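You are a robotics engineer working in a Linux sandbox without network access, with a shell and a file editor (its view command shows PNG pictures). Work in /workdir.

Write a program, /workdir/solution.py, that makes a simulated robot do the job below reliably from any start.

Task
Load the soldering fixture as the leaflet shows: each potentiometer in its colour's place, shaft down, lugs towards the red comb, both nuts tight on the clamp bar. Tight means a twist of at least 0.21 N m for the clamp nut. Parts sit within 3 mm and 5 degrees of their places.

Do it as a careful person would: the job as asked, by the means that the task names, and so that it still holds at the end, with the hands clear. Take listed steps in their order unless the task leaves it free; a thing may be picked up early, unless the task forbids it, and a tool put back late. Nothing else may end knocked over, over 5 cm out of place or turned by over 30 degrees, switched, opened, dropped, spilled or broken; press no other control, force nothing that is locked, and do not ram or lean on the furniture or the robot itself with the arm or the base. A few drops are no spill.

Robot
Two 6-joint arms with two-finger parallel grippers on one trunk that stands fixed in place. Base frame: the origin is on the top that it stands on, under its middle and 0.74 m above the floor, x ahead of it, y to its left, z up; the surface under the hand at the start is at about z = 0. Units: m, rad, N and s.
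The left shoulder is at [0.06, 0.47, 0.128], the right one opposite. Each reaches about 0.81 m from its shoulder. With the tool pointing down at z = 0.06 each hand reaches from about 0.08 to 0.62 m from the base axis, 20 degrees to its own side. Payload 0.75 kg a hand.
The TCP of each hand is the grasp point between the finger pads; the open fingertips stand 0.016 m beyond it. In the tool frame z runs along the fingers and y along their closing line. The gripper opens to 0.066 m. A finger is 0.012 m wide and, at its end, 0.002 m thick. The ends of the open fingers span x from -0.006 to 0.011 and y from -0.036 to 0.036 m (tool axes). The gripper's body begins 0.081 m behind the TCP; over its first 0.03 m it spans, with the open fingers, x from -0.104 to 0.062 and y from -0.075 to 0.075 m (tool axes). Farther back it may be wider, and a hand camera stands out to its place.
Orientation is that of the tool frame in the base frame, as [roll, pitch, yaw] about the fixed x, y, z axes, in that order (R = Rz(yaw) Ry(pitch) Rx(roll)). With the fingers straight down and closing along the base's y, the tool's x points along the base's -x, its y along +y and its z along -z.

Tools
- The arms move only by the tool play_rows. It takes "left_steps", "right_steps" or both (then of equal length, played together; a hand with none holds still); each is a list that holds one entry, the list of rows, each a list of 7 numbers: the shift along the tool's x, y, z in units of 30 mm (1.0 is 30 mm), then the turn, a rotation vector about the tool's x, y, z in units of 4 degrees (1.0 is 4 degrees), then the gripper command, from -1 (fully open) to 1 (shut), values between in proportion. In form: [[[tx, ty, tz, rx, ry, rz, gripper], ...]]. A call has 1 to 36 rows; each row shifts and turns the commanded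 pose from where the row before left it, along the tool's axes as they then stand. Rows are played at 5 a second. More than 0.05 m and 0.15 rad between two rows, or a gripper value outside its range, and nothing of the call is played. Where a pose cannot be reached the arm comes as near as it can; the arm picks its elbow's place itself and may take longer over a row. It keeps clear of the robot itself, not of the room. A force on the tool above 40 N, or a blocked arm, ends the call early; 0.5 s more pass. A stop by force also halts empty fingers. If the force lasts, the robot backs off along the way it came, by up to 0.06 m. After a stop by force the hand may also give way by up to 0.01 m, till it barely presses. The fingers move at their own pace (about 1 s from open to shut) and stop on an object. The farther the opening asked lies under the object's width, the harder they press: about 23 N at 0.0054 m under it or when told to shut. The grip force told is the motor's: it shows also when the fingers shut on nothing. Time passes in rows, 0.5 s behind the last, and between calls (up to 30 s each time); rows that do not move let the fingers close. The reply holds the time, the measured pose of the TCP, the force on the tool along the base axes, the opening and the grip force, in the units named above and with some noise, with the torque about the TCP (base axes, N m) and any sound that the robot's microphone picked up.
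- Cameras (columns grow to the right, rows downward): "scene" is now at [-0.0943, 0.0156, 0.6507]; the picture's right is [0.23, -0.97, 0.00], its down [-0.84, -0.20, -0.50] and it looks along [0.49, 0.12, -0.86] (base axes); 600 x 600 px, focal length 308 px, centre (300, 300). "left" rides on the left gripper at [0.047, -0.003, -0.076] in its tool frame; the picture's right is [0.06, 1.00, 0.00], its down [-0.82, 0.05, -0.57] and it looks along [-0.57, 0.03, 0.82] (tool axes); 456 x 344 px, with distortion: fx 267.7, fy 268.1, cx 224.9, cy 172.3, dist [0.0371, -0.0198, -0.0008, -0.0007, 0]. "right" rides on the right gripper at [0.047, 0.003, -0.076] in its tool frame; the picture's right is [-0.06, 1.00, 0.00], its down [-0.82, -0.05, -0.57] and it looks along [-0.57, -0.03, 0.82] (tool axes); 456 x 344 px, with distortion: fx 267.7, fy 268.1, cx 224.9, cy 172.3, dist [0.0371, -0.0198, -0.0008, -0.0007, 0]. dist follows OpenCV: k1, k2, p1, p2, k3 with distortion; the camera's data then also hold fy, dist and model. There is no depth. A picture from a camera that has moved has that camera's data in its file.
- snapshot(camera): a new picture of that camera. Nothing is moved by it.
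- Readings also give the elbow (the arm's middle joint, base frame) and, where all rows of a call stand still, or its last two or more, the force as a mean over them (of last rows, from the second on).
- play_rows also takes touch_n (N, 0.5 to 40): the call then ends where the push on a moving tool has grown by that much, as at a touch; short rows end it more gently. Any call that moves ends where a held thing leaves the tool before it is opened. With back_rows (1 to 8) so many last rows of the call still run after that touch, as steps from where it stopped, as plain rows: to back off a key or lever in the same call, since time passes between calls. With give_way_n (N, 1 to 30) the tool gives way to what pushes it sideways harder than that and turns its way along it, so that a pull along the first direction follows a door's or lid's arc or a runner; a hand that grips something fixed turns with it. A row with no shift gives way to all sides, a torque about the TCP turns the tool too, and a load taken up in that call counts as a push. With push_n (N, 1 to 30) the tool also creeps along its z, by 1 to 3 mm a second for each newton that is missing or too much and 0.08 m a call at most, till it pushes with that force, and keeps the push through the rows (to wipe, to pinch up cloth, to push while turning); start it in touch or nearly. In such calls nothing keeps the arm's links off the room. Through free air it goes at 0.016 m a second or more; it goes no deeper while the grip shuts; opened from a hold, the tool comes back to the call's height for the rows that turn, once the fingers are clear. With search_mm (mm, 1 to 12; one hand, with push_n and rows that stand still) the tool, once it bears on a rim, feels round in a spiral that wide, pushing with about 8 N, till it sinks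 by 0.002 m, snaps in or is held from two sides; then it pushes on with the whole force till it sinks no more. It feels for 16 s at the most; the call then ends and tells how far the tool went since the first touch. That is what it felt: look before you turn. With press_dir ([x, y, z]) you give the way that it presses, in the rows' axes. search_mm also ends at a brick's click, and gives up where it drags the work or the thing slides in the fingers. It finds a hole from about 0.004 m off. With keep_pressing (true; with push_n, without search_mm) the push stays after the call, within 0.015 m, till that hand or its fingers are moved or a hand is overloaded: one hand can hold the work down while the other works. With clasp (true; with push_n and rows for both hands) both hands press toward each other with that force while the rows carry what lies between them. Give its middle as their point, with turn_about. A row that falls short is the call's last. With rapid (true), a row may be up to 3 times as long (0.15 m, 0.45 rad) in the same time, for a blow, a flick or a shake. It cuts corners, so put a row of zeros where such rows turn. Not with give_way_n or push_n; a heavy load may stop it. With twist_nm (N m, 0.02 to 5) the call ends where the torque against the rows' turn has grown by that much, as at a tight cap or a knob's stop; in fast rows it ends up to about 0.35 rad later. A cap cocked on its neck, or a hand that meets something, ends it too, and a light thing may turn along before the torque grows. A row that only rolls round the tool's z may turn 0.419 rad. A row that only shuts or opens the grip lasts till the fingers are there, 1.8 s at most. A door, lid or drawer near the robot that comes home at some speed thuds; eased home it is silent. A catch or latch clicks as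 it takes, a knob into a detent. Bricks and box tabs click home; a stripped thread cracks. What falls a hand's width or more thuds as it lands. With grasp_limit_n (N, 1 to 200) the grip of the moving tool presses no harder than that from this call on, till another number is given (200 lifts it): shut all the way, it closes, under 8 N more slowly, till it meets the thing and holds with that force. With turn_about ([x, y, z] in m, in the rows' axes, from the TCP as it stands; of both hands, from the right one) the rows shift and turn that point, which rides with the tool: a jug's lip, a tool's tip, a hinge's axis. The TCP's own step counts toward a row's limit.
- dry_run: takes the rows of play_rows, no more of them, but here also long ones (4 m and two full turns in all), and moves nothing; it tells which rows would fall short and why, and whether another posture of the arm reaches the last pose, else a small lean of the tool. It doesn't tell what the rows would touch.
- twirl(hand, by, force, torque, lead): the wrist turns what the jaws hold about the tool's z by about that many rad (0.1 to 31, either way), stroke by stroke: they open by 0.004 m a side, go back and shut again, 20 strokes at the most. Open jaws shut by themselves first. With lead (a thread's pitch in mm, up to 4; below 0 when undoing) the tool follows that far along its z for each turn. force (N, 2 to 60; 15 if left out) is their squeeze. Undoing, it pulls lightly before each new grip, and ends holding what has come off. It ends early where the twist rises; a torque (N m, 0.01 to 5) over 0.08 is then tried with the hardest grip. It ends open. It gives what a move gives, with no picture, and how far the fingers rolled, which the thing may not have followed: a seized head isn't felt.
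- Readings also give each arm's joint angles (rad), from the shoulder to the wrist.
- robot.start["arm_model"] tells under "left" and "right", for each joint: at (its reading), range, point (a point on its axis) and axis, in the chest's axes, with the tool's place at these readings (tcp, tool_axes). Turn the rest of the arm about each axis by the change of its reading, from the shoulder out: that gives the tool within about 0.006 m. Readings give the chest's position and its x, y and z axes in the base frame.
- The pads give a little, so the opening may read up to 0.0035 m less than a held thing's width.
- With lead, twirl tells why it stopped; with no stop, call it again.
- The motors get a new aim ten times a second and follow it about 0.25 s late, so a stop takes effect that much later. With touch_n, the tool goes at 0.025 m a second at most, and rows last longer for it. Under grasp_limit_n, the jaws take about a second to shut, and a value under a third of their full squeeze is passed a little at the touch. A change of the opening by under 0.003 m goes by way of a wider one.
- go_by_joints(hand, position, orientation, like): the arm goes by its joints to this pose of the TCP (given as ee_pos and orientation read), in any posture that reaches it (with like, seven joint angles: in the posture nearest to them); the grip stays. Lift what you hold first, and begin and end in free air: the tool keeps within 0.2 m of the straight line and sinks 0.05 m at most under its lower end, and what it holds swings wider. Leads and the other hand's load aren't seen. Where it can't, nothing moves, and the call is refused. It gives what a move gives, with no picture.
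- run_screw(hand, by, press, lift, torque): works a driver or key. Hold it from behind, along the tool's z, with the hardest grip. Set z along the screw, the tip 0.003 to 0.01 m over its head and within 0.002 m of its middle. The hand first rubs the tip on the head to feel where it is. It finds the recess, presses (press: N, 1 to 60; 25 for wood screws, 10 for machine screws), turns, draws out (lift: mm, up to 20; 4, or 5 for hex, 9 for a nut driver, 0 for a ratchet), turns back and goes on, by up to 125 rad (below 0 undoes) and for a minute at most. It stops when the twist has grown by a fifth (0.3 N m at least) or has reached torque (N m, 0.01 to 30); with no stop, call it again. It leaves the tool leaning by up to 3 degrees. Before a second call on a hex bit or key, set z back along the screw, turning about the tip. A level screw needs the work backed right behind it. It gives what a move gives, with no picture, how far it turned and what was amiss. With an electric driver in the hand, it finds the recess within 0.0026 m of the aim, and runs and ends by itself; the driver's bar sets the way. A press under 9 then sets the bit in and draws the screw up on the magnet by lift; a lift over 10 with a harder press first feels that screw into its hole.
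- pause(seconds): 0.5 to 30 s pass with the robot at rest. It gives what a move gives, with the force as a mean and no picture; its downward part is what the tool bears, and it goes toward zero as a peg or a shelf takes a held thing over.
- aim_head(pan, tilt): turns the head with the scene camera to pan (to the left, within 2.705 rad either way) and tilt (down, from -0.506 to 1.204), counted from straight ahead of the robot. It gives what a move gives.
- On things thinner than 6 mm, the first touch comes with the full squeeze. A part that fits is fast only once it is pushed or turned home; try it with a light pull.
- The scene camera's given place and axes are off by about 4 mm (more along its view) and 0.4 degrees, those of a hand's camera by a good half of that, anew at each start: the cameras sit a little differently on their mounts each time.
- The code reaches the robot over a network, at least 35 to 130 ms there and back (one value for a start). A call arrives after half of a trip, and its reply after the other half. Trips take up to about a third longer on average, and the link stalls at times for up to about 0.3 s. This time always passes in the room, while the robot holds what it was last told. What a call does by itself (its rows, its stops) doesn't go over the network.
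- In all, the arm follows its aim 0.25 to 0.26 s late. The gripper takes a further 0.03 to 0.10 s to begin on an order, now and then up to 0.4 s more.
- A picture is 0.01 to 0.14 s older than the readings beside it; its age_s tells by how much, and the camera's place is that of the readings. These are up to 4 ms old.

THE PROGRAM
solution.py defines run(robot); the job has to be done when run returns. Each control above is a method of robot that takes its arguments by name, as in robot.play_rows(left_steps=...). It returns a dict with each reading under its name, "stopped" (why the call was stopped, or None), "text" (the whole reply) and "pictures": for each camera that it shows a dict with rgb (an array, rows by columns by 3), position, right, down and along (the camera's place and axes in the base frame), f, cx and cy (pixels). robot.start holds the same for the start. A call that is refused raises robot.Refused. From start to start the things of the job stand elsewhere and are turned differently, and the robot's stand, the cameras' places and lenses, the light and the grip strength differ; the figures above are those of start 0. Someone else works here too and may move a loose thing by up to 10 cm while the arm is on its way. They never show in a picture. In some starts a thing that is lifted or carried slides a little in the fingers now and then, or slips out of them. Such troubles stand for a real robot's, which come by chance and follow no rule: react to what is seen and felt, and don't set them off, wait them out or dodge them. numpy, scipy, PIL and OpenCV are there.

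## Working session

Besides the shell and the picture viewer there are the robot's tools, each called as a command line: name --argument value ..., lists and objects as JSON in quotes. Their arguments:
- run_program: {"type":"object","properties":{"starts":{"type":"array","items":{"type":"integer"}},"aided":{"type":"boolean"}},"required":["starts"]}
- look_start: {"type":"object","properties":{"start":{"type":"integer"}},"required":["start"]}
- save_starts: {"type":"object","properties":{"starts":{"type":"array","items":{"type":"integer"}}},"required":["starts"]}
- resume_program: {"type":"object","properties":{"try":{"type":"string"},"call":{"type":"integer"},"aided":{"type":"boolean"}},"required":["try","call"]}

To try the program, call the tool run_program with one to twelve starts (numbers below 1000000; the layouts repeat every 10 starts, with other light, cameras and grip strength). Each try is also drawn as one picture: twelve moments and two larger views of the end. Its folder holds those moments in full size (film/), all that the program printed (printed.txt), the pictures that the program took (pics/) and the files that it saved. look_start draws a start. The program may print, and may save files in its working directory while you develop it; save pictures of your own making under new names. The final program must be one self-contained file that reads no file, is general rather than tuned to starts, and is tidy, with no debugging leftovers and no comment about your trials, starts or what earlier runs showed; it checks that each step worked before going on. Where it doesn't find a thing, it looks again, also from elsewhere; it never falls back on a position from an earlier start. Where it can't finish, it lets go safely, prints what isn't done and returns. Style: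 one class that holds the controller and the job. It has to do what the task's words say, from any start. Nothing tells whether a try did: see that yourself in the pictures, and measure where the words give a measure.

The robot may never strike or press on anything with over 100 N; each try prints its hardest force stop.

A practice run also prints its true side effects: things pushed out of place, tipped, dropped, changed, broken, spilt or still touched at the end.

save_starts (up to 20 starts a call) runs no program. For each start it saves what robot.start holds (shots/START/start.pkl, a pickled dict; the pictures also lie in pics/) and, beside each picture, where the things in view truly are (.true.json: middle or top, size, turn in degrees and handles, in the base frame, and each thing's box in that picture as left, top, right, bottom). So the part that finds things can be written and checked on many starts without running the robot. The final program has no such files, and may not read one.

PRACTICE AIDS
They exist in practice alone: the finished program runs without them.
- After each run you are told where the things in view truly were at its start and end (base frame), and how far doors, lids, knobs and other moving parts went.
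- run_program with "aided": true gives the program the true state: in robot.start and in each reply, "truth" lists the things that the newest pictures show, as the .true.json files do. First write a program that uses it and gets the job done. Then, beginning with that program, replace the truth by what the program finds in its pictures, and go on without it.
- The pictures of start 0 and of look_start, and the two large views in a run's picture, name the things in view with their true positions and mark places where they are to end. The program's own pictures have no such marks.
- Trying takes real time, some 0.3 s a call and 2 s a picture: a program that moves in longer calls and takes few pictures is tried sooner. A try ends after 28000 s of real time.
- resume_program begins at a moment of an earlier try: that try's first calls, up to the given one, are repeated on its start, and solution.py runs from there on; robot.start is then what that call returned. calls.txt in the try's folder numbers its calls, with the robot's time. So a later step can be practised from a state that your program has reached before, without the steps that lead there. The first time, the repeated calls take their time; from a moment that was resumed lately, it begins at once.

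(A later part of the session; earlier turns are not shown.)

```bash
cd /workdir && wc -l src/*.py && cat src/00_head.py src/20_class.py src/50_handle.py
```

```text
   117 src/00_head.py
   194 src/10_shapes.py
   460 src/20_class.py
   253 src/25_find.py
   148 src/30_motion.py
   121 src/35_plan.py
   106 src/40_look.py
   436 src/50_handle.py
   207 src/60_job.py
  2042 total
"""Load the soldering fixture: nest bar, comb, eight potentiometers, clamp bar and two nuts.

The arms' readings are too coarse for these fits, so one Kalman state holds the arms' calibration,
the cameras' mounts and the pose of every part, and each picture refines it by matching the parts'
outlines. The joints are driven against their friction to the angles that this state asks for.
"""
from collections import Counter, defaultdict
from contextlib import suppress
from functools import lru_cache
from itertools import islice, product, takewhile
from types import SimpleNamespace

import cv2
import numpy as np
from scipy.sparse.csgraph import dijkstra
from scipy.spatial import ConvexHull
from scipy.spatial.transform import Rotation

MM = 0.001
DEG = np.pi / 180
SIDE = {"left": 1, "right": -1}
UPPER_ARM, ELBOW_OFFSET, FOREARM, WRIST_TO_TCP = 0.3, 0.05955, 0.3, 0.1997
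FULL_OPENING = 0.066
GAMMA = 1.6  # an edge lies true in about linear light, where the cameras blur it
LIFTING_REACH, LOWERING_REACH = 0.51, 0.56  # from the shoulder, with the heavy nest bar

# Fixture frame, in mm: origin on the table midway between the studs, x along the bars, -y to the comb.
PLATE_TOP, STUD_X, STUD_TOP = 12, 142, 67
PIN_X, PIN_Y, PIN_TOP = 124, -65.4, 24
NEST_TOP, SHAFT, POT_TOP, CLAMP_TOP = 22, 20, 32, 14
BODY = np.array([0, 0, 26 * MM])  # the middle of a potentiometer's body, from the end of its shaft
PLACES_X = (np.arange(8) - 3.5) * 31
PLACE_COLOURS = ("green", "green", "blue", "green", "blue", "blue", "green", "blue")
BENCH_X, BENCH_Y = (-460, 450), (-400, 290)
COLOURS = ("green", "blue")
BARS = ("nest", "comb", "clamp")
ENDS = (-1, 1)
WIDTH = {"nest": 28, "comb": 14, "clamp": 14, "nut": 29.4, "green": 16, "blue": 16}
KNURL, PITCH = 0.6 * MM, 1 * MM


def frame(position=(0, 0, 0), turn=(0, 0, 0)):
    pose = np.eye(4)
    pose[:3, :3] = cv2.Rodrigues(np.asarray(turn, float))[0]
    pose[:3, 3] = position
    return pose


def shift(x=0.0, y=0.0, z=0.0):
    return frame((x, y, z))


def spin(x=0.0, y=0.0, z=0.0):
    return frame(turn=(x, y, z))


def inverse(pose):
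    back = np.eye(4)
    back[:3, :3] = pose[:3, :3].T
    back[:3, 3] = -pose[:3, 3] @ pose[:3, :3]
    return back


def apply(pose, points):
    return np.asarray(points) @ pose[:3, :3].T + pose[:3, 3]


def turn_of(pose):
    return Rotation.from_matrix(pose[:3, :3]).as_rotvec()


def yaw_of(pose):
    return np.arctan2(pose[1, 0] - pose[0, 1], pose[0, 0] + pose[1, 1])


def lean_of(pose):
    """How far a tool pose is from pointing straight down."""
    return np.arccos(np.clip(-pose[2, 2], -1, 1))


def twist_of(pose):
    return np.r_[pose[:3, 3], turn_of(pose)]


def in_units(spread):
    """Three lengths in mm and three angles in degrees, in m and rad."""
    return np.multiply(spread, [MM] * 3 + [DEG] * 3)


def ramp(rows):
    """Shares of a move, row by row, with a gentle start and end."""
    count = np.arange(int(np.ceil(rows)) + (2 if rows > 1 else 0) or 1)
    steps = np.minimum(np.minimum(count, count[::-1]) + 1, 3)
    return np.cumsum(steps) / steps.sum()


def wrap(angle):
    return (angle + np.pi) % (2 * np.pi) - np.pi


def unit(vectors):
    return vectors / np.maximum(np.linalg.norm(vectors, axis=-1, keepdims=True), 1e-12)


def adjoint(pose):
    """Maps a small shift and turn in the pose's own axes to a twist about the outer origin."""
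    matrix = np.zeros((6, 6))
    matrix[:3, :3] = matrix[3:, 3:] = pose[:3, :3]
    matrix[:3, 3:] = np.cross(pose[:3, 3], pose[:3, :3].T).T
    return matrix


def tool_down(position, heading, lean=0.0):
    """Tool pose with the camera looking towards `heading` and the fingers leaning that way."""
    return frame(position, (0, 0, heading)) @ spin(y=np.pi - lean)


class FixtureLoader:
    """The controller of both arms and the job."""

    MATCH = 0.55  # the share of an outline that must fit
    TOUCH = 6  # N of upward force that friction alone does not give
    STROKE, TORQUE = 5.0, 0.29  # rad of one stroke on a nut; N m at the wrist, friction included, that make it tight
    ARM_SPREAD = np.r_[np.array([0.7, 0.7, 1.0, 3, 3, 3]) * DEG, [7 * MM] * 3, [0.4 * DEG] * 3]
    PLAY_SPREAD = np.r_[[0.6 * MM] * 3, [0.15 * DEG] * 3]
    MOUNT_SPREAD = np.r_[[2.5 * MM] * 3, [0.25 * DEG] * 3]
    SCENE_SPREAD = np.r_[4 * MM, 4 * MM, 7 * MM, [0.45 * DEG] * 3]

    UPPER_ARM_BULK = bulk([((-15, -60, -30), (30, 60, 310)), ((0, -55, 270), (95, 55, 330))], 400)
    FOREARM_BULK = bulk([((-35, -45, -20), (35, 45, 330))], 60)
    TRUNK_BULK = bulk([((-55, -55, 0), (55, 55, 25)), ((-55, -36, 0), (36, 36, 115)),
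                       ((-105, -30, 90), (-10, 30, 270)), ((-170, -30, 270), (-70, 30, 480))], 30)
    BASE_BULK = bulk([((-105, -48, 0), (105, 48, 20)), ((-48, -105, 0), (48, 105, 20)), ((-80, -80, 0), (80, 80, 20)),
                      ((-195, -60, 0), (72, 60, 80)), ((-50, -75, 0), (50, 75, 150))], 15)
    UNKNOWN_POT_BULK = bulk([((-17, -17, 0), (17, 17, 34))])
    LEAFLET_BULK = bulk([((-218, 0, 0), (218, 120, 307))], 12)
    WALLS_BULK = bulk([((-900, -900, 0), (-460, 900, 900)), ((-900, 375, 0), (900, 900, 900))], 2000)
    CLUTTER_BULK = bulk([((-460, 215, 0), (-335, 375, 50)), ((-345, 300, 0), (-225, 375, 50)), ((240, 305, 0), (350, 375, 50)),
                         ((335, 215, 0), (580, 375, 50)), ((450, -130, 0), (900, 140, 14)), ((461, -120, 0), (900, 130, 45)),
                         ((580, 195, 0), (900, 375, 70)), ((580, 230, 0), (900, 375, 270))], 15)

    # Points in the tool frame, and how far the robot itself keeps each from the foot of its arm.
    KEEP_OFF = np.array([(0, 38, -31, 150), (0, -38, -31, 150), (64, 24, -78, 118), (64, -24, -78, 118), (-86, 0, -137, 166)]) * MM

    RISING_LAG = np.array([-2.5, 0, -3.5, -2, -3, -1.5]) * 1e-3
    FALLING_LAG = np.array([2.5, 4, 10.5, 3, 5.5, 3]) * 1e-3
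    POSTURES = np.array([(-2.2, 2.2), (-1.2, 1.12), (0.55, 2.95), (-2.0, 2.0), (0.3, 2.08), (-2.92, 2.92)])

    def __init__(self, robot):
        self.robot = robot
        self.shapes = part_shapes()
        self.random = np.random.default_rng(0)
        self.state, self.covariance, self.slots = np.zeros(0), np.zeros((0, 0)), {}
        self.things, self.count = {}, 0
        self.surface = pot_surface()
        self.arms = {hand: self.new_arm(hand) for hand in SIDE}
        self.set_slot("scene", self.SCENE_SPREAD)
        self.todo, self.uncalibrated = self.steps(), ["right", "left"]
        self.tried, self.setbacks, self.goal = [], [], np.eye(4)

    # ------------------------------------------------------------------ kinematics

    def new_arm(self, hand):
        start = self.robot.start
        model = start["arm_model"][hand]
        signs = np.array([-SIDE[hand], 1, 1, -SIDE[hand], 1, -SIDE[hand]])
        joints = [0, 1, 3, 4, 5, 6]
        self.set_slot(hand, self.ARM_SPREAD)
        self.set_slot(hand + " play", self.PLAY_SPREAD)
        self.set_slot(hand + " mount", self.MOUNT_SPREAD)
        q = signs * np.array(start[hand + "_joint angles"])[joints]
        return SimpleNamespace(
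            shoulder=np.add(model["point"][1], start["chest position"]), signs=signs, joints=joints,
            q=q, seen_q=q, aim=q, aim_known=False, rising=np.ones(6, bool), learnt=np.zeros(6),
            grip=-1.0, opening=start[hand + "_opening"], push=0.0, twist=0.0,
            mount=inverse(self.read_pose(start, hand)) @ self.picture_pose(start["pictures"][hand]))

    @staticmethod
    def read_pose(reply, hand):
        return frame(reply[hand + "_ee_pos"], Rotation.from_euler("xyz", reply[hand + "_orientation"]).as_rotvec())

    def links(self, hand, q):
        """Frames at the base, shoulder, elbow, forearm, wrist and TCP for these joint angles."""
        base = frame(self.arms[hand].shoulder, (0, 0, q[0]))
        shoulder = base @ spin(y=q[1])
        elbow = shoulder @ frame((ELBOW_OFFSET, 0, UPPER_ARM), (0, q[2], 0))
        forearm = elbow @ spin(z=q[3])
        wrist = forearm @ frame((0, 0, FOREARM), (0, q[4], 0))
        return base, shoulder, elbow, forearm, wrist, wrist @ frame((0, 0, WRIST_TO_TCP), (0, 0, q[5]))

    def joint_twists(self, hand, q):
        links = self.links(hand, q)
        axes = np.array([link[:3, axis] for link, axis in zip(links, (2, 1, 1, 2, 1, 2))])
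        return np.vstack([np.cross([link[:3, 3] for link in links], axes).T, axes.T])

    def solve(self, hand, pose):
        """Joint angles (elbow up, wrist unflipped) that read as this pose, or None out of reach."""
        x, y, z = apply(pose, (0, 0, -WRIST_TO_TCP)) - self.arms[hand].shoulder
        upper, bend = np.hypot(UPPER_ARM, ELBOW_OFFSET), np.arctan2(ELBOW_OFFSET, UPPER_ARM)
        cosine = (x * x + y * y + z * z - upper ** 2 - FOREARM ** 2) / (2 * upper * FOREARM)
        if abs(cosine) > 1:
            return None
        fold = np.arccos(cosine)
        base = np.arctan2(y, x)
        shoulder = np.arctan2(np.hypot(x, y), z) - np.arctan2(FOREARM * np.sin(fold), upper + FOREARM * cosine) - bend
        wrist = inverse(spin(z=base) @ spin(y=shoulder + fold + bend)) @ pose
        return np.array([base, shoulder, fold + bend, np.arctan2(wrist[1, 2], wrist[0, 2]),
                         np.arccos(np.clip(wrist[2, 2], -1, 1)), np.arctan2(wrist[2, 1], -wrist[2, 0])])

    def footing(self, hand):
        """How the arm stands off the frame that the pictures are measured in."""
        return frame(self.value(hand)[6:9], self.value(hand)[9:])

    def tool(self, hand, q=None):
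        """Where the tool truly is at these readings, as far as is known."""
        error, play = self.value(hand), self.value(hand + " play")
        read = self.links(hand, (self.arms[hand].q if q is None else q) + error[:6])[-1]
        return self.footing(hand) @ read @ frame(play[:3], play[3:])

    def joints_for(self, hand, pose):
        """The readings at which the tool truly has this pose, or None."""
        error, play = self.value(hand), self.value(hand + " play")
        q = self.solve(hand, inverse(self.footing(hand)) @ pose @ inverse(frame(play[:3], play[3:])))
        return None if q is None else q - error[:6]

    # ------------------------------------------------------------------ what is known

    def value(self, name):
        return self.state[self.slots[name]]

    def set_slot(self, name, spread):
        """Gives the state a fresh, independent block of unknowns."""
        if name not in self.slots:
            self.slots[name] = slice(len(self.state), len(self.state) + len(spread))
            self.state = np.pad(self.state, (0, len(spread)))
            self.covariance = np.pad(self.covariance, (0, len(spread)))
        self.state[self.slots[name]] = 0
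        self.covariance[self.slots[name]] = self.covariance[:, self.slots[name]] = 0
        self.loosen(name, spread)

    def loosen(self, name, spread, about=None):
        """Adds uncertainty; for a thing it may be given in the axes of a frame that rides on it."""
        root = np.diag(spread) if about is None else adjoint(about) * spread
        self.covariance[self.slots[name], self.slots[name]] += root @ root.T

    def put(self, name, kind, pose, spread, hand=None):
        """Notes a thing at a pose, in the room or in a hand's tool frame; spread is in mm and degrees."""
        self.things[name] = SimpleNamespace(kind=kind, anchor=pose, hand=hand, examined=bool(hand), seated=False)
        self.set_slot(name, in_units(spread))

    def forget(self, name):
        gone = self.slots.pop(name)
        keep = np.delete(np.arange(len(self.state)), gone)
        self.state, self.covariance = self.state[keep], self.covariance[np.ix_(keep, keep)]
        self.slots = {key: slot if slot.start < gone.start else slice(slot.start - 6, slot.stop - 6)
                      for key, slot in self.slots.items()}
        del self.things[name]

    def belief(self):
        """A copy of all that is known, to come back to."""
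        return self.state.copy(), self.covariance.copy(), dict(self.things)

    def come_back(self, belief):
        self.state, self.covariance, self.things = (part.copy() for part in belief)

    def named(self, *kinds):
        return [name for name, thing in self.things.items() if thing.kind in kinds]

    def unexamined(self):
        """The potentiometers of which only the place is known."""
        return [name for name in self.named(*COLOURS) if not self.things[name].examined]

    def local_pose(self, name):
        return self.things[name].anchor @ frame(self.value(name)[:3], self.value(name)[3:])

    def pose(self, name):
        hand = self.things[name].hand
        return self.tool(hand) @ self.local_pose(name) if hand else self.local_pose(name)

    def tool_twists(self, hand):
        """How each unknown moves the tool."""
        twists = np.zeros((6, len(self.state)))
        twists[:, self.slots[hand]] = np.hstack([self.joint_twists(hand, self.arms[hand].q + self.value(hand)[:6]),
                                                 np.eye(6)])
        twists[:, self.slots[hand + " play"]] = adjoint(self.tool(hand))
        return twists

    def thing_twists(self, name):
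        hand = self.things[name].hand
        twists = self.tool_twists(hand) if hand else np.zeros((6, len(self.state)))
        twists[:, self.slots[name]] = adjoint(self.pose(name))
        return twists

    # ------------------------------------------------------------------ cameras

    @staticmethod
    def picture_pose(picture):
        axes = np.column_stack([picture["right"], picture["down"], picture["along"]])
        return frame(picture["position"], Rotation.from_matrix(axes).as_rotvec())

    def make_view(self, camera, picture):
        rgb = cv2.GaussianBlur(picture["rgb"].astype(np.float32), (0, 0), 0.5)
        sample = rgb[::4, ::4].reshape(-1, 3)
        grey = np.median(sample[(sample.min(axis=1) > 0.65 * sample.max(axis=1)) & (sample[:, 1] >= np.median(sample))], axis=0)
        view = SimpleNamespace(
            camera=camera, slot="scene" if camera == "scene" else None,
            rgb=rgb * (140 / grey), noise=0.6 if camera == "scene" else 0.3,
            bias=(0.6, 0.6, 0.6) if camera == "scene" else (0.12, 0.12, 0.25),
            given=self.picture_pose(picture), focal=np.array([picture["f"], picture.get("fy", picture["f"])]),
            centre=np.array([picture["cx"], picture["cy"]]), lens=np.array(picture.get("dist", np.zeros(5)), float))
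        for hand, arm in self.arms.items():
            kept = np.exp(-np.abs(arm.q - arm.seen_q) @ [2, 2, 2, 1, 1, 1])
            slot = self.slots[hand + " play"]
            self.state[slot] *= kept
            self.covariance[slot] *= kept
            self.covariance[:, slot] *= kept
            self.loosen(hand + " play", self.PLAY_SPREAD * np.sqrt(1 - kept ** 2))
< truncated lines 329-754 >
...ey - pose @ grasp.pinch)[2, 3] > 5 * MM:
            raise RuntimeError(f"the fingers met something above the {kind} part")
        if self.settle(hand, key, pose @ grasp.pinch, [0.5, 0.35, 0.5, 0.7, 0.7, 0.7]) > 4.5 * MM:
            raise RuntimeError(f"the fingers did not get round the {kind} part")
        self.shut_on(hand, kind, grasp.cornerwise)
        pinch = inverse(self.tool(hand)) @ pose @ grasp.pinch
        squared = frame(pinch[:3, 3] * (1, 0, 1), (0, turn_of(pinch)[1], 0))
        self.put(name, kind, squared @ inverse(grasp.pinch), [0] * 6, hand)
        self.things[name].pinch = grasp.pinch
        self.loosen(name, in_units([0.7, 0.25, 0.5, 0.3, 0.8, 0.3]), grasp.pinch)
        if way.any():
            self.line(hand, shift(*way) @ self.tool(hand), 0.006, touching=True)
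        threaded = kind not in COLOURS and self.on_fixture(name)
        self.line(hand, shift(z=max(0.028, threaded * ((STUD_TOP + 8) * MM - self.lowest(kind, pose)))) @ self.tool(hand))

    def carrying(self, name, pose):
        """The tool pose at which a held part has this pose."""
        return pose @ inverse(self.local_pose(name))

    def check_load(self, name, cameras, swing=0.5):
        """Measures a held part, which may have slid or swung (degrees) in the fingers, and the things about it."""
        thing, views, held = self.things[name], [self.view(camera) for camera in cameras], self.local_pose(name)
        self.loosen(name, in_units([2 if thing.kind in BARS else 0.25, 0.05, 0.25, 0.05, swing, 0.05]), thing.pinch)
        match = self.look(views, name).get(name, 0)
        change = twist_of(inverse(held @ thing.pinch) @ self.local_pose(name) @ thing.pinch) / in_units([1.2] * 3 + [2.5] * 3)
        if match < 0.75 or (thing.kind in COLOURS and np.abs(change).max() > 1):
            before = self.belief()
            self.loosen(name, in_units([5, 0.3, 4, 0.5, 6, 0.5]), thing.pinch)
            if (wider := self.fit(views, [name], [name]).get(name, 0)) < match + (0.08 if match < 0.75 else -0.02):
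                self.come_back(before)
            if max(match, wider) < self.MATCH:
                raise RuntimeError(f"the {thing.kind} part has shifted in the fingers")

    def release(self, name, pose):
        """Lets go of a part that rests at this pose and lifts the hand off it."""
        hand, kind = self.things[name].hand, self.things[name].kind
        self.grip(hand, self.wide(name))
        self.put(name, kind, pose, [1.5, 1.5, 0.2, 0.2, 0.2, 1])
        self.line(hand, shift(z=0.028) @ self.tool(hand))

    def lower(self, name, pose):
        """Sets a held part down on what bears it at this pose. Returns how far above that it stays."""
        hand = self.things[name].hand
        for beyond in (1.2, 3, 5):
            self.line(hand, self.carrying(name, shift(z=-beyond * MM) @ pose), 0.005, touching=True)
            height = (self.pose(name) - pose)[2, 3]
            if height < 0.6 * MM or self.arms[hand].push > self.TOUCH:
                break
        return height

    def put_down(self, name, spot):
        """Sets a held part on the table."""
        hand, kind = self.things[name].hand, self.things[name].kind
        self.travel(hand, self.carrying(name, shift(z=0.03) @ spot))
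        self.check_load(name, [hand, "scene"] if kind in BARS else [hand])
        self.line(hand, self.carrying(name, shift(z=5 * MM) @ spot))
        self.settle(hand, self.local_pose(name), shift(z=4 * MM) @ spot, [3, 3, 2, 0.7, 0.7, 0.7])
        if self.lower(name, spot) > 4 * MM:
            raise RuntimeError(f"the {kind} part met something on its way down")
        self.release(name, shift(*(self.pose(name) - spot)[:2, 3]) @ spot)

    def move_aside(self, name):
        """Takes a loose part that is in the way to a free spot."""
        if name in self.unexamined():
            self.examine(name)
        rooms = {hand: self.room(hand, [name, *SIDE]) for hand in SIDE}
        any_way = dict.fromkeys(range(len(grasps(self.things[name].kind))), 0)
        if not (move := self.stopover(name, self.takes(name, rooms), any_way, rooms)):
            return self.grab(name)
        self.pick(move.hand, name, move.grasp)
        self.put_down(name, move.spot)

    def grab(self, name):
        """Sets aside a potentiometer that no exact grasp reaches, taken in any way that the fingers get round it."""
        kind, pose, options = self.things[name].kind, self.pose(name), []
        if kind not in COLOURS:
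            raise RuntimeError(f"no hand can move the {kind} part")
        for hand, (middle, opening) in product(SIDE, ((BODY, 0.028), (BODY, 0.04), ((0, -0.005, 0.018), 0.05))):
            room, place = self.room(hand, SIDE), (*apply(pose, middle)[:2], apply(pose, BODY)[2] + 2.5 * MM)
            for heading, lean, tilt in product(range(0, 360, 15), range(-50, 51, 10), range(-30, 31, 15)):
                tool = tool_down(place, heading * DEG, lean * DEG) @ spin(x=tilt * DEG) @ shift(-2.6 * MM, 0, -12.5 * MM)
                options.append((self.strain(hand, tool, opening, room) + 100 * opening + abs(tilt) / 10, hand, tool, opening))
        cost, hand, tool, opening = min(options, key=lambda option: option[0])
        if cost == np.inf:
            raise RuntimeError(f"no hand can get at a {kind} potentiometer")
        self.park(self.other(hand))
        self.travel(hand, shift(z=0.028) @ tool, opening)
        self.line(hand, tool, 0.008)
        self.settle(hand, np.eye(4), tool, [1, 1, 0.7, 2, 2, 2])
        self.grip(hand, 0)
        self.put(name, kind, inverse(self.tool(hand)) @ pose, [0] * 6, hand)
        self.recover()

    def set_aside(self, name):
        """Gets rid of a held part whose pose in the fingers is in doubt: feels it down onto a free spot, else where it is."""
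        hand, kind = self.things[name].hand, self.things[name].kind
        self.lift(hand, max((0.1 if name in BARS else 0.078) - self.pose(name)[2, 3], 5 * MM))
        room, opening = self.room(hand), self.wide(name)

        def clear(tool):
            joints = [self.reach(hand, shift(z=height) @ tool) for height in (0, 0.03)]
            return all(q is not None and np.all(self.gaps(hand, q, room, opening) > (0.01, 0.005, 0.001)) for q in joints)

        tools = sorted((self.carrying(name, spot) for spot in self.spots(name, hand)), key=lambda tool: lean_of(tool) > 45 * DEG)
        for tool in islice(filter(clear, tools), 3):
            with suppress(RuntimeError):
                self.travel(hand, shift(z=0.03) @ tool)
                break
        start = self.tool(hand)
        for depth in np.arange(0.004, self.lowest(kind, self.pose(name)) + 0.004, 0.004):
            if self.arms[hand].push < self.TOUCH:
                self.line(hand, shift(z=-depth) @ start, 0.005, touching=True)
        self.grip(hand, opening)
        self.forget(name)

    # ------------------------------------------------------------------ fitting a part

    def insert(self, name, step, seat):
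        """Brings a held part over its pins or hole, dips it till it goes in and, but for a nut, lowers it to its seat."""
        cameras, tolerance = ["left"], [0.3, 0.3, 1.2, 0.7, 0.7, 0.7]

        def at(height, aside=(0, 0)):
            return shift(*aside, step.rise + height * MM) @ self.pose(step.base) @ seat

        self.travel("left", self.carrying(name, at(14)))
        if step.kind in BARS:
            cameras, tolerance = ["left", "right", "scene"], [0.3, 0.3, 1.2, 0.6, 0.25, 0.12]
            end = apply(at(0), (STUD_X * MM * seat[0, 0], 0, 0))
            self.face("right", end, 0.17, range(30, 151, 15), (30, 20, 40, 50), [name, "plate", "nest", "comb"])
        self.check_load(name, cameras)
        for attempt in range(9):
            aside = attempt // 3 * 0.8 * MM * np.array([np.cos(2.4 * attempt), np.sin(2.4 * attempt)])
            self.line("left", self.carrying(name, at(5, aside)), 0.005)
            self.check_load(name, cameras, swing=2.5 if attempt else 0.5)
            self.settle("left", self.local_pose(name), at(2.5, aside), tolerance)
            dip = 4 if step.kind == "nut" else 6 if step.kind in BARS else 5
            self.line("left", self.carrying(name, at(-dip, aside)), 0.003, touching=True)
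            if self.went_in(name, at(0), cameras) and (step.kind == "nut" or self.lower(name, self.pose(step.base) @ seat) < 6 * MM):
                return
            self.line("left", self.carrying(name, at(10)), 0.005, touching=True)
        raise RuntimeError(f"{step.label} did not go in")

    def went_in(self, name, entry, cameras):
        """Whether a dipped part has entered: a nut its thread, a potentiometer its hole, a bar both its pins."""
        miss = (self.pose(name) - entry)[:3, 3] / MM
        if self.things[name].kind == "nut":
            return np.hypot(*miss[:2]) < 1.6 and self.catch_thread()
        if name in BARS and miss[2] < -2.6:
            self.check_load(name, cameras, swing=1.5)
            return apply(inverse(entry) @ self.pose(name), np.outer(ENDS, (STUD_X, 0, 0)) * MM)[:, 2].max() < -2.2 * MM
        return miss[2] < -2.6 and self.arms["left"].push < 1.2 * self.TOUCH

    def sits(self, name, step, seat):
        """Whether a part is on a step's seat, as far as is known."""
        error = twist_of(inverse(self.pose(step.base) @ seat) @ self.pose(name))
        return np.all(np.abs(error) < in_units([2, 2, 2.2, 4, 4, 4.3]))

    def note_seated(self, name, step, seat):
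        """Notes a part as on a step's seat, within the play that it has there."""
        spread = [0.5, 0.5, 1, 1.5, 1.5, 2] if step.kind in COLOURS else [0.4, 0.4, 0.5, 0.5, 0.15, 0.2]
        self.put(name, step.kind, self.pose(step.base) @ seat, spread)
        self.things[name].seated = self.things[name].examined = True
        step.part, step.seat = name, seat

    def unseat(self, step):
        """Notes that a step's part has to be looked at and loaded again."""
        self.things[step.part].seated = self.things[step.part].examined = step.done = False
        step.part = None

    def seat(self, name, step, seat):
        """Lets go of a part on its seat and checks how it sits."""
        self.release(name, self.pose(step.base) @ seat)
        self.note_seated(name, step, seat)
        if self.look([self.view("left")], name).get(name, 0) < self.MATCH or not self.sits(name, step, seat):
            self.unseat(step)
            raise RuntimeError(f"{step.label} does not sit right")

    # ------------------------------------------------------------------ the nuts

    def catch_thread(self):
        """Gives a nut that is pressed on its stud a first stroke, and tries it with a light pull."""
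        before = self.arms["left"].aim[5]
        self.roll("left", self.STROKE / 2)
        pressed = self.tool("left")
        self.line("left", shift(z=4.5 * MM) @ pressed, 0.003, touching=True)
        caught = (self.tool("left") - pressed)[2, 3] < 2 * MM or self.arms["left"].push < -2.5 * self.TOUCH
        if not caught:
            self.lift("left", 4 * MM)
            self.roll("left", before)
        return caught

    def note_nut(self, name, step, height):
        """Notes a nut as standing on its stud, this far above the clamp bar."""
        step.part, step.seat = name, step.seats[0]
        self.put(name, "nut", self.pose(step.base) @ step.seat @ shift(z=height), [0.4, 0.4, 1, 0.3, 0.3, 0.05])
        self.things[name].seated = True

    def start_nut(self, name, step):
        """Notes a nut as having had its first stroke."""
        step.turned = self.STROKE
        self.note_nut(name, step, step.rise - 0.002)

    def drop_nut(self, step):
        """Notes that a nut is not on its stud after all."""
        self.forget(step.part)
        step.part = None
        for each in self.todo:
            each.done &= each is not step and each.kind != "twist"

    def nut_height(self, step):
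        return (inverse(self.pose(step.base) @ step.seat) @ self.pose(step.part))[2, 3]

    def round_nut(self, step, above=0.0, heading=None):
        """The tool pose with the fingers round a nut on its stud, by default rolled as they are."""
        x, y = -self.tool("left")[:2, 0]
        centre = apply(self.pose(step.base) @ step.seat, (0, 0, self.nut_height(step) + 0.021 + above))
        return tool_down(centre, np.arctan2(y, x) if heading is None else heading)

    def visit_nut(self, step):
        """Brings the open fingers over a nut on its stud and checks that the camera sees it there."""
        self.park("right")
        self.travel("left", self.round_nut(step, 0.028, -90 * DEG), self.wide(step.part))
        self.note_nut(step.part, step, self.nut_height(step))
        if self.look([self.view("left")], step.part).get(step.part, 0) < self.MATCH:
            self.drop_nut(step)
            raise RuntimeError(f"{step.label} is not on its stud")

    def grip_nut(self, step):
        """Rolls the open fingers back for a stroke, well above the clamp bar, and shuts them on the nut."""
        self.line("left", self.round_nut(step, 0.006))
        self.roll("left", -self.STROKE / 2)
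        self.line("left", self.round_nut(step, 0.001), 0.005)
        if self.settle("left", np.eye(4), self.round_nut(step), [0.7, 0.7, 1.2, 1, 1, 10]) > 4 * MM:
            raise RuntimeError(f"the fingers did not get round {step.label}")
        self.shut_on("left", "nut")

    def run_down(self, step):
        """Spins a nut down, stroke by stroke, till it is a turn or two above the clamp bar."""
        while step.turned < 2 * np.pi * (step.rise - 0.0026) / PITCH:
            self.grip_nut(step)
            step.turned += self.STROKE
            self.roll("left", self.STROKE / 2)
            self.grip("left", self.wide(step.part))
            self.note_nut(step.part, step, self.nut_height(step) - PITCH * self.STROKE / (2 * np.pi))
        self.lift("left", 0.028)

    def feel_stroke(self):
        """Turns a gripped nut in small steps. True once the wrist feels it tight, or the fingers give way to it."""
        arm = self.arms["left"]
        narrowest = arm.opening
        for angle in np.arange(arm.aim[5] + 0.22, self.STROKE / 2, 0.22):
            self.roll("left", angle)
            narrowest = min(narrowest, arm.opening)
            if arm.twist > (self.TORQUE if arm.opening > narrowest + 0.2 * MM else 1.45 * self.TORQUE):
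                return True
            if narrowest < (WIDTH["nut"] - 3.6) * MM:
                break
        return False

    def tighten(self, step):
        """Turns a nut that has been run down till it is tight on the clamp bar."""
        self.visit_nut(step)
        self.note_nut(step.part, step, 0)
        for _ in range(7):
            self.grip_nut(step)
            tight = self.feel_stroke()
            self.grip("left", self.wide(step.part))
            if tight:
                return self.lift("left", 0.028)
        raise RuntimeError(f"{step.label} does not get tight")
```

```bash
cd /workdir && cat src/60_job.py && cat build.py dev.py full.py nutx.py ed.py
```

```text
    # ------------------------------------------------------------------ the job

    @staticmethod
    def steps():
        """The leaflet's steps: the part, what it sits on and how, the height at which it enters, the tool's most lean."""
        def step(label, kind, base, place, rise, yaws=(0,), lean=30):
            seats = [frame(np.multiply(place, MM), (0, 0, yaw * DEG)) for yaw in yaws]
            return SimpleNamespace(label=label, kind=kind, base=base, seats=seats, rise=rise * MM, lean=lean,
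                                   part=None, seat=None, turned=0, done=False)
        clamp_seat, stud = NEST_TOP + POT_TOP - SHAFT, STUD_TOP - PLATE_TOP
        nut_seat = clamp_seat + CLAMP_TOP
        listed = [step("the nest bar", "nest", "plate", (0, 0, PLATE_TOP), stud),
                  step("the comb", "comb", "plate", (0, PIN_Y, PLATE_TOP), PIN_TOP - PLATE_TOP, (0, 180))]
        listed += [step(f"the {colour} potentiometer for place {k + 1}", colour, "nest", (x, 0, NEST_TOP - SHAFT), SHAFT, lean=50)
                   for colour in COLOURS for k, x in enumerate(PLACES_X) if PLACE_COLOURS[k] == colour]
        listed.append(step("the clamp bar", "clamp", "nest", (0, 0, clamp_seat), stud - clamp_seat, (0, 180)))
        left, right = (step(f"the {side} nut", "nut", "nest", (-s * STUD_X, 0, nut_seat), stud - nut_seat, range(0, 360, 90), 0)
                       for side, s in SIDE.items())
        return listed + [left, right] + [SimpleNamespace(label=f"tightening {nut.label}", kind="twist", nut=nut, done=False)
                                         for nut in (right, left, right)]

    def open_step(self):
        return next((step for step in self.todo if not step.done), None)

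    def find_fixture(self):
        """Finds the fixture and all about it, if need be with the arms out of the way and the head turned."""
        start = self.note(self.robot.start)
        for hand in SIDE:
            self.fit_fingers(self.make_view(hand, start["pictures"][hand]))
        view = self.make_view("scene", start["pictures"]["scene"])
        gazes = [(0.25, 0.85), (-0.15, 1.05), (0.65, 1.05), (0.25, 1.05)]
        while not self.find_block(view, "plate"):
            if not gazes:
                raise RuntimeError("the fixture's plate is not in sight")
            self.park_both()
            pan, tilt = gazes.pop()
            self.note(self.robot.aim_head(pan=pan, tilt=tilt))
            view = self.view("scene")
        self.put("plate", "plate", self.pose("plate"), [0] * 6)
        self.find_leaflet(view)
        self.find_block(view, "rack")
        self.park_both()
        self.survey()

    def loose(self, *kinds):
        return [name for name in self.named(*kinds) if not self.things[name].seated]

    def tries(self, name):
        """How often a part has been gone for where it lies."""
        return sum(np.linalg.norm(place - self.pose(name)[:2, 3]) < 0.03 for place in self.tried)

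    def choose(self, kind):
        """The loose part of a kind to take next: one that lies on the fixture, else one little tried and near."""
        if not self.loose(kind):
            self.seek(kind)
        name = min(self.loose(kind), key=lambda name: (self.tries(name) - 2 * self.on_fixture(name),
                                                       np.linalg.norm((self.pose(name) - self.tool("left"))[:2, 3])))
        self.tried.append(self.pose(name)[:2, 3])
        return name

    def fetch(self, step):
        """Takes up a part for a step, by way of the table if it must be turned over or handed across."""
        name = None
        for _ in range(10):
            if name not in self.things:
                name = self.choose(step.kind)
            if name in self.unexamined():
                self.examine(name)
            if move := self.plan(name, step):
                self.pick(move.hand, name, move.grasp)
                if move.spot is None:
                    return name, move.seat
                self.put_down(name, move.spot)
            elif not (other := self.blocker(name, step)):
                self.grab(name)
            elif other in self.unexamined():
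                self.examine(other)
            elif self.things[other].kind == step.kind and not self.tries(other):
                name = other
            else:
                self.move_aside(other)
        raise RuntimeError(f"{step.label} does not come to hand")

    def adopt(self, step):
        """Takes a loose part that a close look shows to sit on this step's seat as loaded."""
        for name in self.loose(step.kind):
            if name in self.things and self.on_fixture(name):
                self.examine(name)
                for seat in step.seats:
                    if self.sits(name, step, seat):
                        self.note_seated(name, step, seat)
                        return True
        return False

    def load(self, step):
        """Does one step, or what is left of it."""
        if step.kind == "nut" and step.part:
            self.visit_nut(step)
        elif step.kind == "nut" or not self.adopt(step):
            name, seat = self.fetch(step)
            self.insert(name, step, seat)
            if step.kind == "nut":
                self.start_nut(name, step)
                self.grip("left", self.wide(name))
            else:
                self.seat(name, step, seat)
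        if step.kind == "nut":
            self.run_down(step)
        step.done = True

    def inspect(self, *kinds):
        """Looks along the fixture from close by; returns the steps of these kinds whose parts do not sit right."""
        steps = [step for step in self.todo if step.kind in kinds]
        for step in steps:
            self.note_seated(step.part, step, step.seat)
        self.park("right")
        best = Counter()
        for x in (-95, 0, 95):
            self.face("left", apply(self.pose("plate"), (x * MM, 0, 0.04)), 0.16, (0, -30, 30, -60), skip=list(self.things))
            best |= self.look([self.view("left")])
        return [step for step in steps if best[step.part] < self.MATCH or not self.sits(step.part, step, step.seat)]

    def on_fixture(self, name):
        x, y, _ = apply(inverse(self.pose("plate")) @ self.pose(name), self.shapes[self.things[name].kind].cloud).T / MM
        return np.any((np.abs(x) < 158) & (-76 < y) & (y < 22))

    def clear_fixture(self, step):
        """Takes loose parts that have come to lie on the fixture, and that this step has no use for, to the table."""
        for name in self.loose(*set(WIDTH) - {step.kind}):
            if name in self.things and self.on_fixture(name):
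                self.move_aside(name)

    def free_hand(self, hand):
        """After a trouble: opens an empty hand, sets down what a hand still holds, and lifts it clear."""
        arm, name = self.arms[hand], self.load_of(hand)
        if name and arm.opening < 5 * MM:
            self.forget(name)
        elif name:
            self.set_aside(name)
        if arm.grip > 0.99:
            self.grip(hand, max(arm.opening + 0.008, 0.025))
        if (low := 0.11 - self.tool(hand)[2, 3]) > 0:
            self.lift(hand, low)

    def recover(self):
        """Frees both hands and looks over the bench anew."""
        self.note(self.robot.pause(seconds=1))
        for hand in SIDE:
            self.free_hand(hand)
        self.park_both()
        self.survey()

    def advance(self):
        """Does the next thing that is open."""
        step = self.open_step()
        if self.uncalibrated:
            self.calibrate(self.uncalibrated[0])
            self.uncalibrated.pop(0)
        elif step.kind == "twist":
            self.tighten(step.nut)
            step.done = True
        elif step.kind == "clamp" and (wrong := self.inspect(*COLOURS)):
            for step in wrong:
                self.unseat(step)
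            raise RuntimeError(f"{step.label} does not sit right")
        else:
            self.clear_fixture(step)
            self.load(step)

    def work(self):
        """The whole job. A trouble is met by freeing the hands, looking again and going on from what is found."""
        troubles, upset = defaultdict(list), False
        self.find_fixture()
        while self.open_step() and len(self.setbacks) < 10:
            try:
                if upset:
                    self.recover()
                upset = False
                self.advance()
            except (RuntimeError, self.robot.Refused) as trouble:
                print("trouble:", trouble)
                troubles[sum(step.done for step in self.todo)].append(self.goal)
                upset = True
            self.setbacks = troubles[sum(step.done for step in self.todo)]
        if not self.open_step():
            for step in self.inspect("clamp", "nut"):
                step.done = False

    def finish(self):
        """Leaves the hands empty and clear, and tells what is not done."""
        for action, hand in product((self.free_hand, self.park), ("right", "left")):
            try:
                action(hand)
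            except (RuntimeError, self.robot.Refused) as trouble:
                print("trouble:", trouble)
        undone = dict.fromkeys(step.label for step in self.todo if not step.done)
        print("Not done: " + ", ".join(undone) if undone else "The fixture is loaded and both nuts are tight.")


def run(robot):
    loader = FixtureLoader(robot)
    try:
        loader.work()
    except (RuntimeError, robot.Refused) as trouble:
        print("trouble:", trouble)
    loader.finish()
import sys,glob
s=''.join(open(f).read() for f in sorted(glob.glob('/workdir/src/[0-9]*.py')))
for f in sys.argv[1:]: s+='\n'+open(f).read()
compile(s,'s','exec');open('/workdir/solution.py','w').write(s)

# ---------------------------------------------------------------- development only
import pickle, time, os, traceback, functools
np.set_printoptions(precision=2, suppress=True, linewidth=200)
class Recorder:
    def __init__(self, robot, start=None, calls=0):
        self._r = robot; self.log = []; self.start = start or robot.start; self.Refused = robot.Refused; self.calls = calls; self.t = 0; self.last = robot.start
    def __getattr__(self, name):
        f = getattr(self._r, name)
        def call(**k):
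            self.calls += 1
            try: r = f(**k)
            except self.Refused as e:
                self.log.append((name, k, {'refused': str(e)})); print('REFUSED', name, e); raise
            self.t = r.get('t', self.t)
            if 't' in r: self.last = r
            if r.get('stopped') or name == 'twirl' or 'sound' in r.get('text', '') or 'heard' in r.get('text', ''):
                print('   !!', name, [l for l in r['text'].splitlines() if not l.startswith(('left_', 'right_', 'chest', 'head', 'left joints', 'right joints'))])
            self.log.append((name, k, r)); return r
        return call
    def save(self):
        pickle.dump((self.start, self.log), open('log.pkl', 'wb'))
def overlay(L, view, sc=2):
    im = cv2.resize((255*(view.rgb.clip(0,255)/255)**0.7).astype(np.uint8)[...,::-1], None, fx=sc, fy=sc, interpolation=cv2.INTER_CUBIC)
    for e in L.edges:
        if e.view is view:
            for i, p in enumerate(e.pixel):
                ok = e.trust[i] > 0.2 and abs(e.miss[i]) < e.rough[i]
                cv2.circle(im, tuple(np.int32(((p+.5)*sc-.5)*16).tolist()), 12, (0,255,0) if ok else (0,0,255), -1, cv2.LINE_AA, 4)
    return im
def mm(T): 
    t = twist_of(T); return ' '.join(f'{v:.2f}' for v in np.r_[t[:3]*1e3, t[3:]/DEG])
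class Dev(FixtureLoader):
    fits = 0
    def say(self, *a): print(f'[{self.robot.calls} {self.robot.t:.0f}s]', *a, flush=True)
    def view(self, camera):
        v = super().view(camera); v.call = self.robot.calls; return v
    def fit(self, views, names, *s):
        before = {h: self.tool(h) for h in SIDE}; loc = {n: self.local_pose(n) for n in names if self.things[n].hand}
        m = super().fit(views, names, *s); self.fits += 1
        cams = [v.camera for v in views]
        self.say('  fit', self.fits, cams, {k: round(float(x), 2) for k, x in m.items()},
                 *[f'd{h[0]} {mm(inverse(before[h]) @ self.tool(h))}' for h in SIDE if h in cams],
                 *[f'| in hand {mm(inverse(p) @ self.local_pose(n))}' for n, p in loc.items() if 'finger' not in n])
        for v in views: cv2.imwrite(f'f{self.fits:03d}_{v.camera}.jpg', overlay(self, v), [cv2.IMWRITE_JPEG_QUALITY, 88])
        return m
    def glide(self, hand, path, touching=False):
        super().glide(hand, path, touching)
        self.say('  glide', hand[0], len(path), 'touch' if touching else '', 'dq', (self.arms[hand].q - path[-1])*1e3, 'miss mm', ((self.tool(hand) - self.tool(hand, path[-1]))[:3, 3])*1e3, 'F', self.robot.last[hand + '_wrist_force'])
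    def settle(self, hand, key, goal, tolerance):
        r = super().settle(hand, key, goal, tolerance); self.say(' settled', mm(inverse(goal) @ self.tool(hand) @ key)); return r
    def line(self, hand, pose, pace=0.012, touching=False):
        super().line(hand, pose, pace, touching); n = self.load_of(hand)
        if touching and n: self.say(' touched', n, mm(inverse(pose @ self.local_pose(n)) @ self.pose(n)), 'z', round(self.pose(n)[2, 3]*1e3, 1), 'push', self.arms[hand].push)
    def release(self, name, pose):
        self.say('release', name, mm(inverse(pose) @ self.pose(name))); super().release(name, pose)
    def grip(self, hand, opening):
        super().grip(hand, opening); self.say('  grip', hand, opening, self.arms[hand].opening, self.robot.last[hand + '_grip_force'])
    def plan(self, name, step, skip=()):
        t = time.time(); m = super().plan(name, step, skip)
        if m is None or skip: self.say('plan', name, skip, bool(m), round(time.time() - t, 1)); return m
        self.say('plan', name, mm(self.pose(name)), m.hand, 'grasp', mm(m.grasp.pose), 'seat' if m.spot is None else 'spot ' + mm(m.spot), round(time.time() - t, 1)); return m
    def route(self, hand, goal, margin, scatter):
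        t = time.time(); r = super().route(hand, goal, margin, scatter)
        self.say('  route', hand, margin, r and len(r), self.tool(hand, goal)[:3, 3]*1e3, goal, round(time.time() - t, 1)); return r
    def checkpoint(self, tag):
        d = {k: v for k, v in self.__dict__.items() if k not in ('robot', 'shapes', 'surface', 'edges')}
        pickle.dump((self.robot.start, self.robot.calls, d), open(f'cp_{self.robot.calls}.pkl', 'wb')); self.say('CHECKPOINT', tag, self.robot.calls)
    def advance(self):
        self.checkpoint('advance %d' % sum(s.done for s in self.todo)); self.robot.save(); super().advance()
    def recover(self):
        self.checkpoint('recover'); self.robot.save(); super().recover()
    def find_fixture(self):
        if 'plate' not in self.things: super().find_fixture()
    def blocker(self, name, step):
        r = super().blocker(name, step); self.say('BLOCKER', name, r); return r
    def catch_thread(self):
        r = super().catch_thread(); self.say('CATCH', r); return r
    def feel_stroke(self):
        n = len(self.robot.log); r = super().feel_stroke()
        self.say('STROKE', r, ' '.join('%.2f/%.1f' % (x['left_wrist_torque'][2], x['left_opening']*1e3) for _, _, x in self.robot.log[n:])); return r
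    def sits(self, name, step, seat):
        r = super().sits(name, step, seat); self.say('SITS', name, r, mm(inverse(self.pose(step.base) @ seat) @ self.pose(name))); return r
    def survey(self):
        super().survey(); self.say('SURVEY', {n: (self.pose(n)[:3, 3]*1e3).round().tolist() for n, t in self.things.items() if not t.seated})
    def identify(self, views, name):
        r = super().identify(views, name); self.say('identify', name, r, mm(self.pose(name))); return r
def revive(robot, path):
    start, calls, d = pickle.load(open(path, 'rb')); R = Recorder(robot, start, calls); L = Dev(R); L.__dict__.update(d); return L
def run(robot):
    import sys, contextlib
    with open('out.txt', 'w') as f, contextlib.redirect_stdout(f):
        L = revive(robot, RESUME(robot) if callable(RESUME) else RESUME) if RESUME else Dev(Recorder(robot))
        try: experiment(L)
        except Exception: print(traceback.format_exc())
        L.robot.save()
    print(''.join(l[:110].rstrip() + '\n' for l in open('out.txt') if l.startswith(('trouble', 'Not done', 'The fix', 'Traceback', 'REFUSED', 'FAULT')))[-700:])
RESUME=None
def experiment(L):
    print('wall',time.strftime('%X'))
    try: L.work()
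    except (RuntimeError, L.robot.Refused) as e: print('trouble:',e)
    L.finish();print('wall',time.strftime('%X'))
def RESUME(robot):
    t=robot.start['t']
    return '/workdir/runs/026_start31/cp_%d.pkl'%(583 if t>900 else 406)
def truth(L,tag):
    r=L.robot.snapshot(camera='scene');r2=L.robot.snapshot(camera='left')
    L.say('TRUTH',tag,sorted({(t['name'][6:],tuple(t['centre']),t['yaw'],t.get('tilt'),tuple(t['foot_top_z'])) for t in r.get('truth',[])+r2.get('truth',[]) if 'clamp' in t['name']}))
def fine(L,step,strokes,limit):
    arm=L.arms['left']
    for _ in range(strokes):
        L.grip_nut(step);seen=[];stop=False
        for angle in np.arange(arm.aim[5]+0.22,2.5,0.22):
            L.roll('left',angle);seen.append('%.2f/%.1f'%(arm.twist,arm.opening*1e3))
            if arm.twist>limit: stop=True;break
        L.say('FINE',step.label,' '.join(seen));L.grip('left',L.wide(step.part));truth(L,'stroke')
        L.note_nut(step.part,step,max(L.nut_height(step)-0.0008,0 if 'clamp' in L.things and L.things['clamp'].seated else -.01))
        if stop: break
    L.lift('left',.028)
def part(L,step,steps,limit):
    arm=L.arms['left'];L.visit_nut(step);L.note_nut(step.part,step,0)
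    L.grip_nut(step);seen=[];stop=False
    for k in range(steps):
        L.roll('left',arm.aim[5]+.22);seen.append('%.2f/%.1f'%(arm.twist,arm.opening*1e3))
        if arm.twist>limit: stop=True;break
    L.say('FINE',step.label,' '.join(seen));L.grip('left',L.wide(step.part));L.lift('left',.028);truth(L,'stroke');return stop
def undo(L,step,strokes,slow=True):
    arm=L.arms['left'];L.visit_nut(step)
    for i in range(strokes):
        L.line('left',L.round_nut(step,.006));L.roll('left',2.5);L.line('left',L.round_nut(step,.001),.005)
        L.settle('left',np.eye(4),L.round_nut(step),[.7,.7,1.2,1,1,10]);L.shut_on('left','nut');seen=[]
        for k in range(14 if slow and not i else 0):
            L.roll('left',arm.aim[5]-.22);seen.append('%.2f/%.1f'%(arm.twist,arm.opening*1e3))
        L.roll('left',-2.5);L.grip('left',L.wide(step.part));L.say('FINE undo',step.label,' '.join(seen))
        L.note_nut(step.part,step,L.nut_height(step)+.0008)
    L.lift('left',.028);truth(L,'undone')
def experiment(L):
    left,right=[s for s in L.todo if s.kind=='nut']
    for n in (left,right):
        L.visit_nut(n);fine(L,n,1,.42)
    part(L,left,15,.45);part(L,right,15,.45)
    part(L,left,8,.5);part(L,right,8,.5);part(L,left,2,.5)
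    undo(L,right,1)
    part(L,left,16,.45)
    undo(L,left,1)
    part(L,right,22,.45)
def sub(f,a,b,n=1):
    f='/workdir/src/'+f if '/' not in f else f
    s=open(f).read();assert a in s,(f,a);open(f,'w').write(s.replace(a,b) if n==0 else s.replace(a,b,n))

def cut(f,a,b,new):
    f='/workdir/src/'+f;s=open(f).read();i=s.index(a);j=s.index(b,i) if b else len(s);open(f,'w').write(s[:i]+new+s[j:])
```

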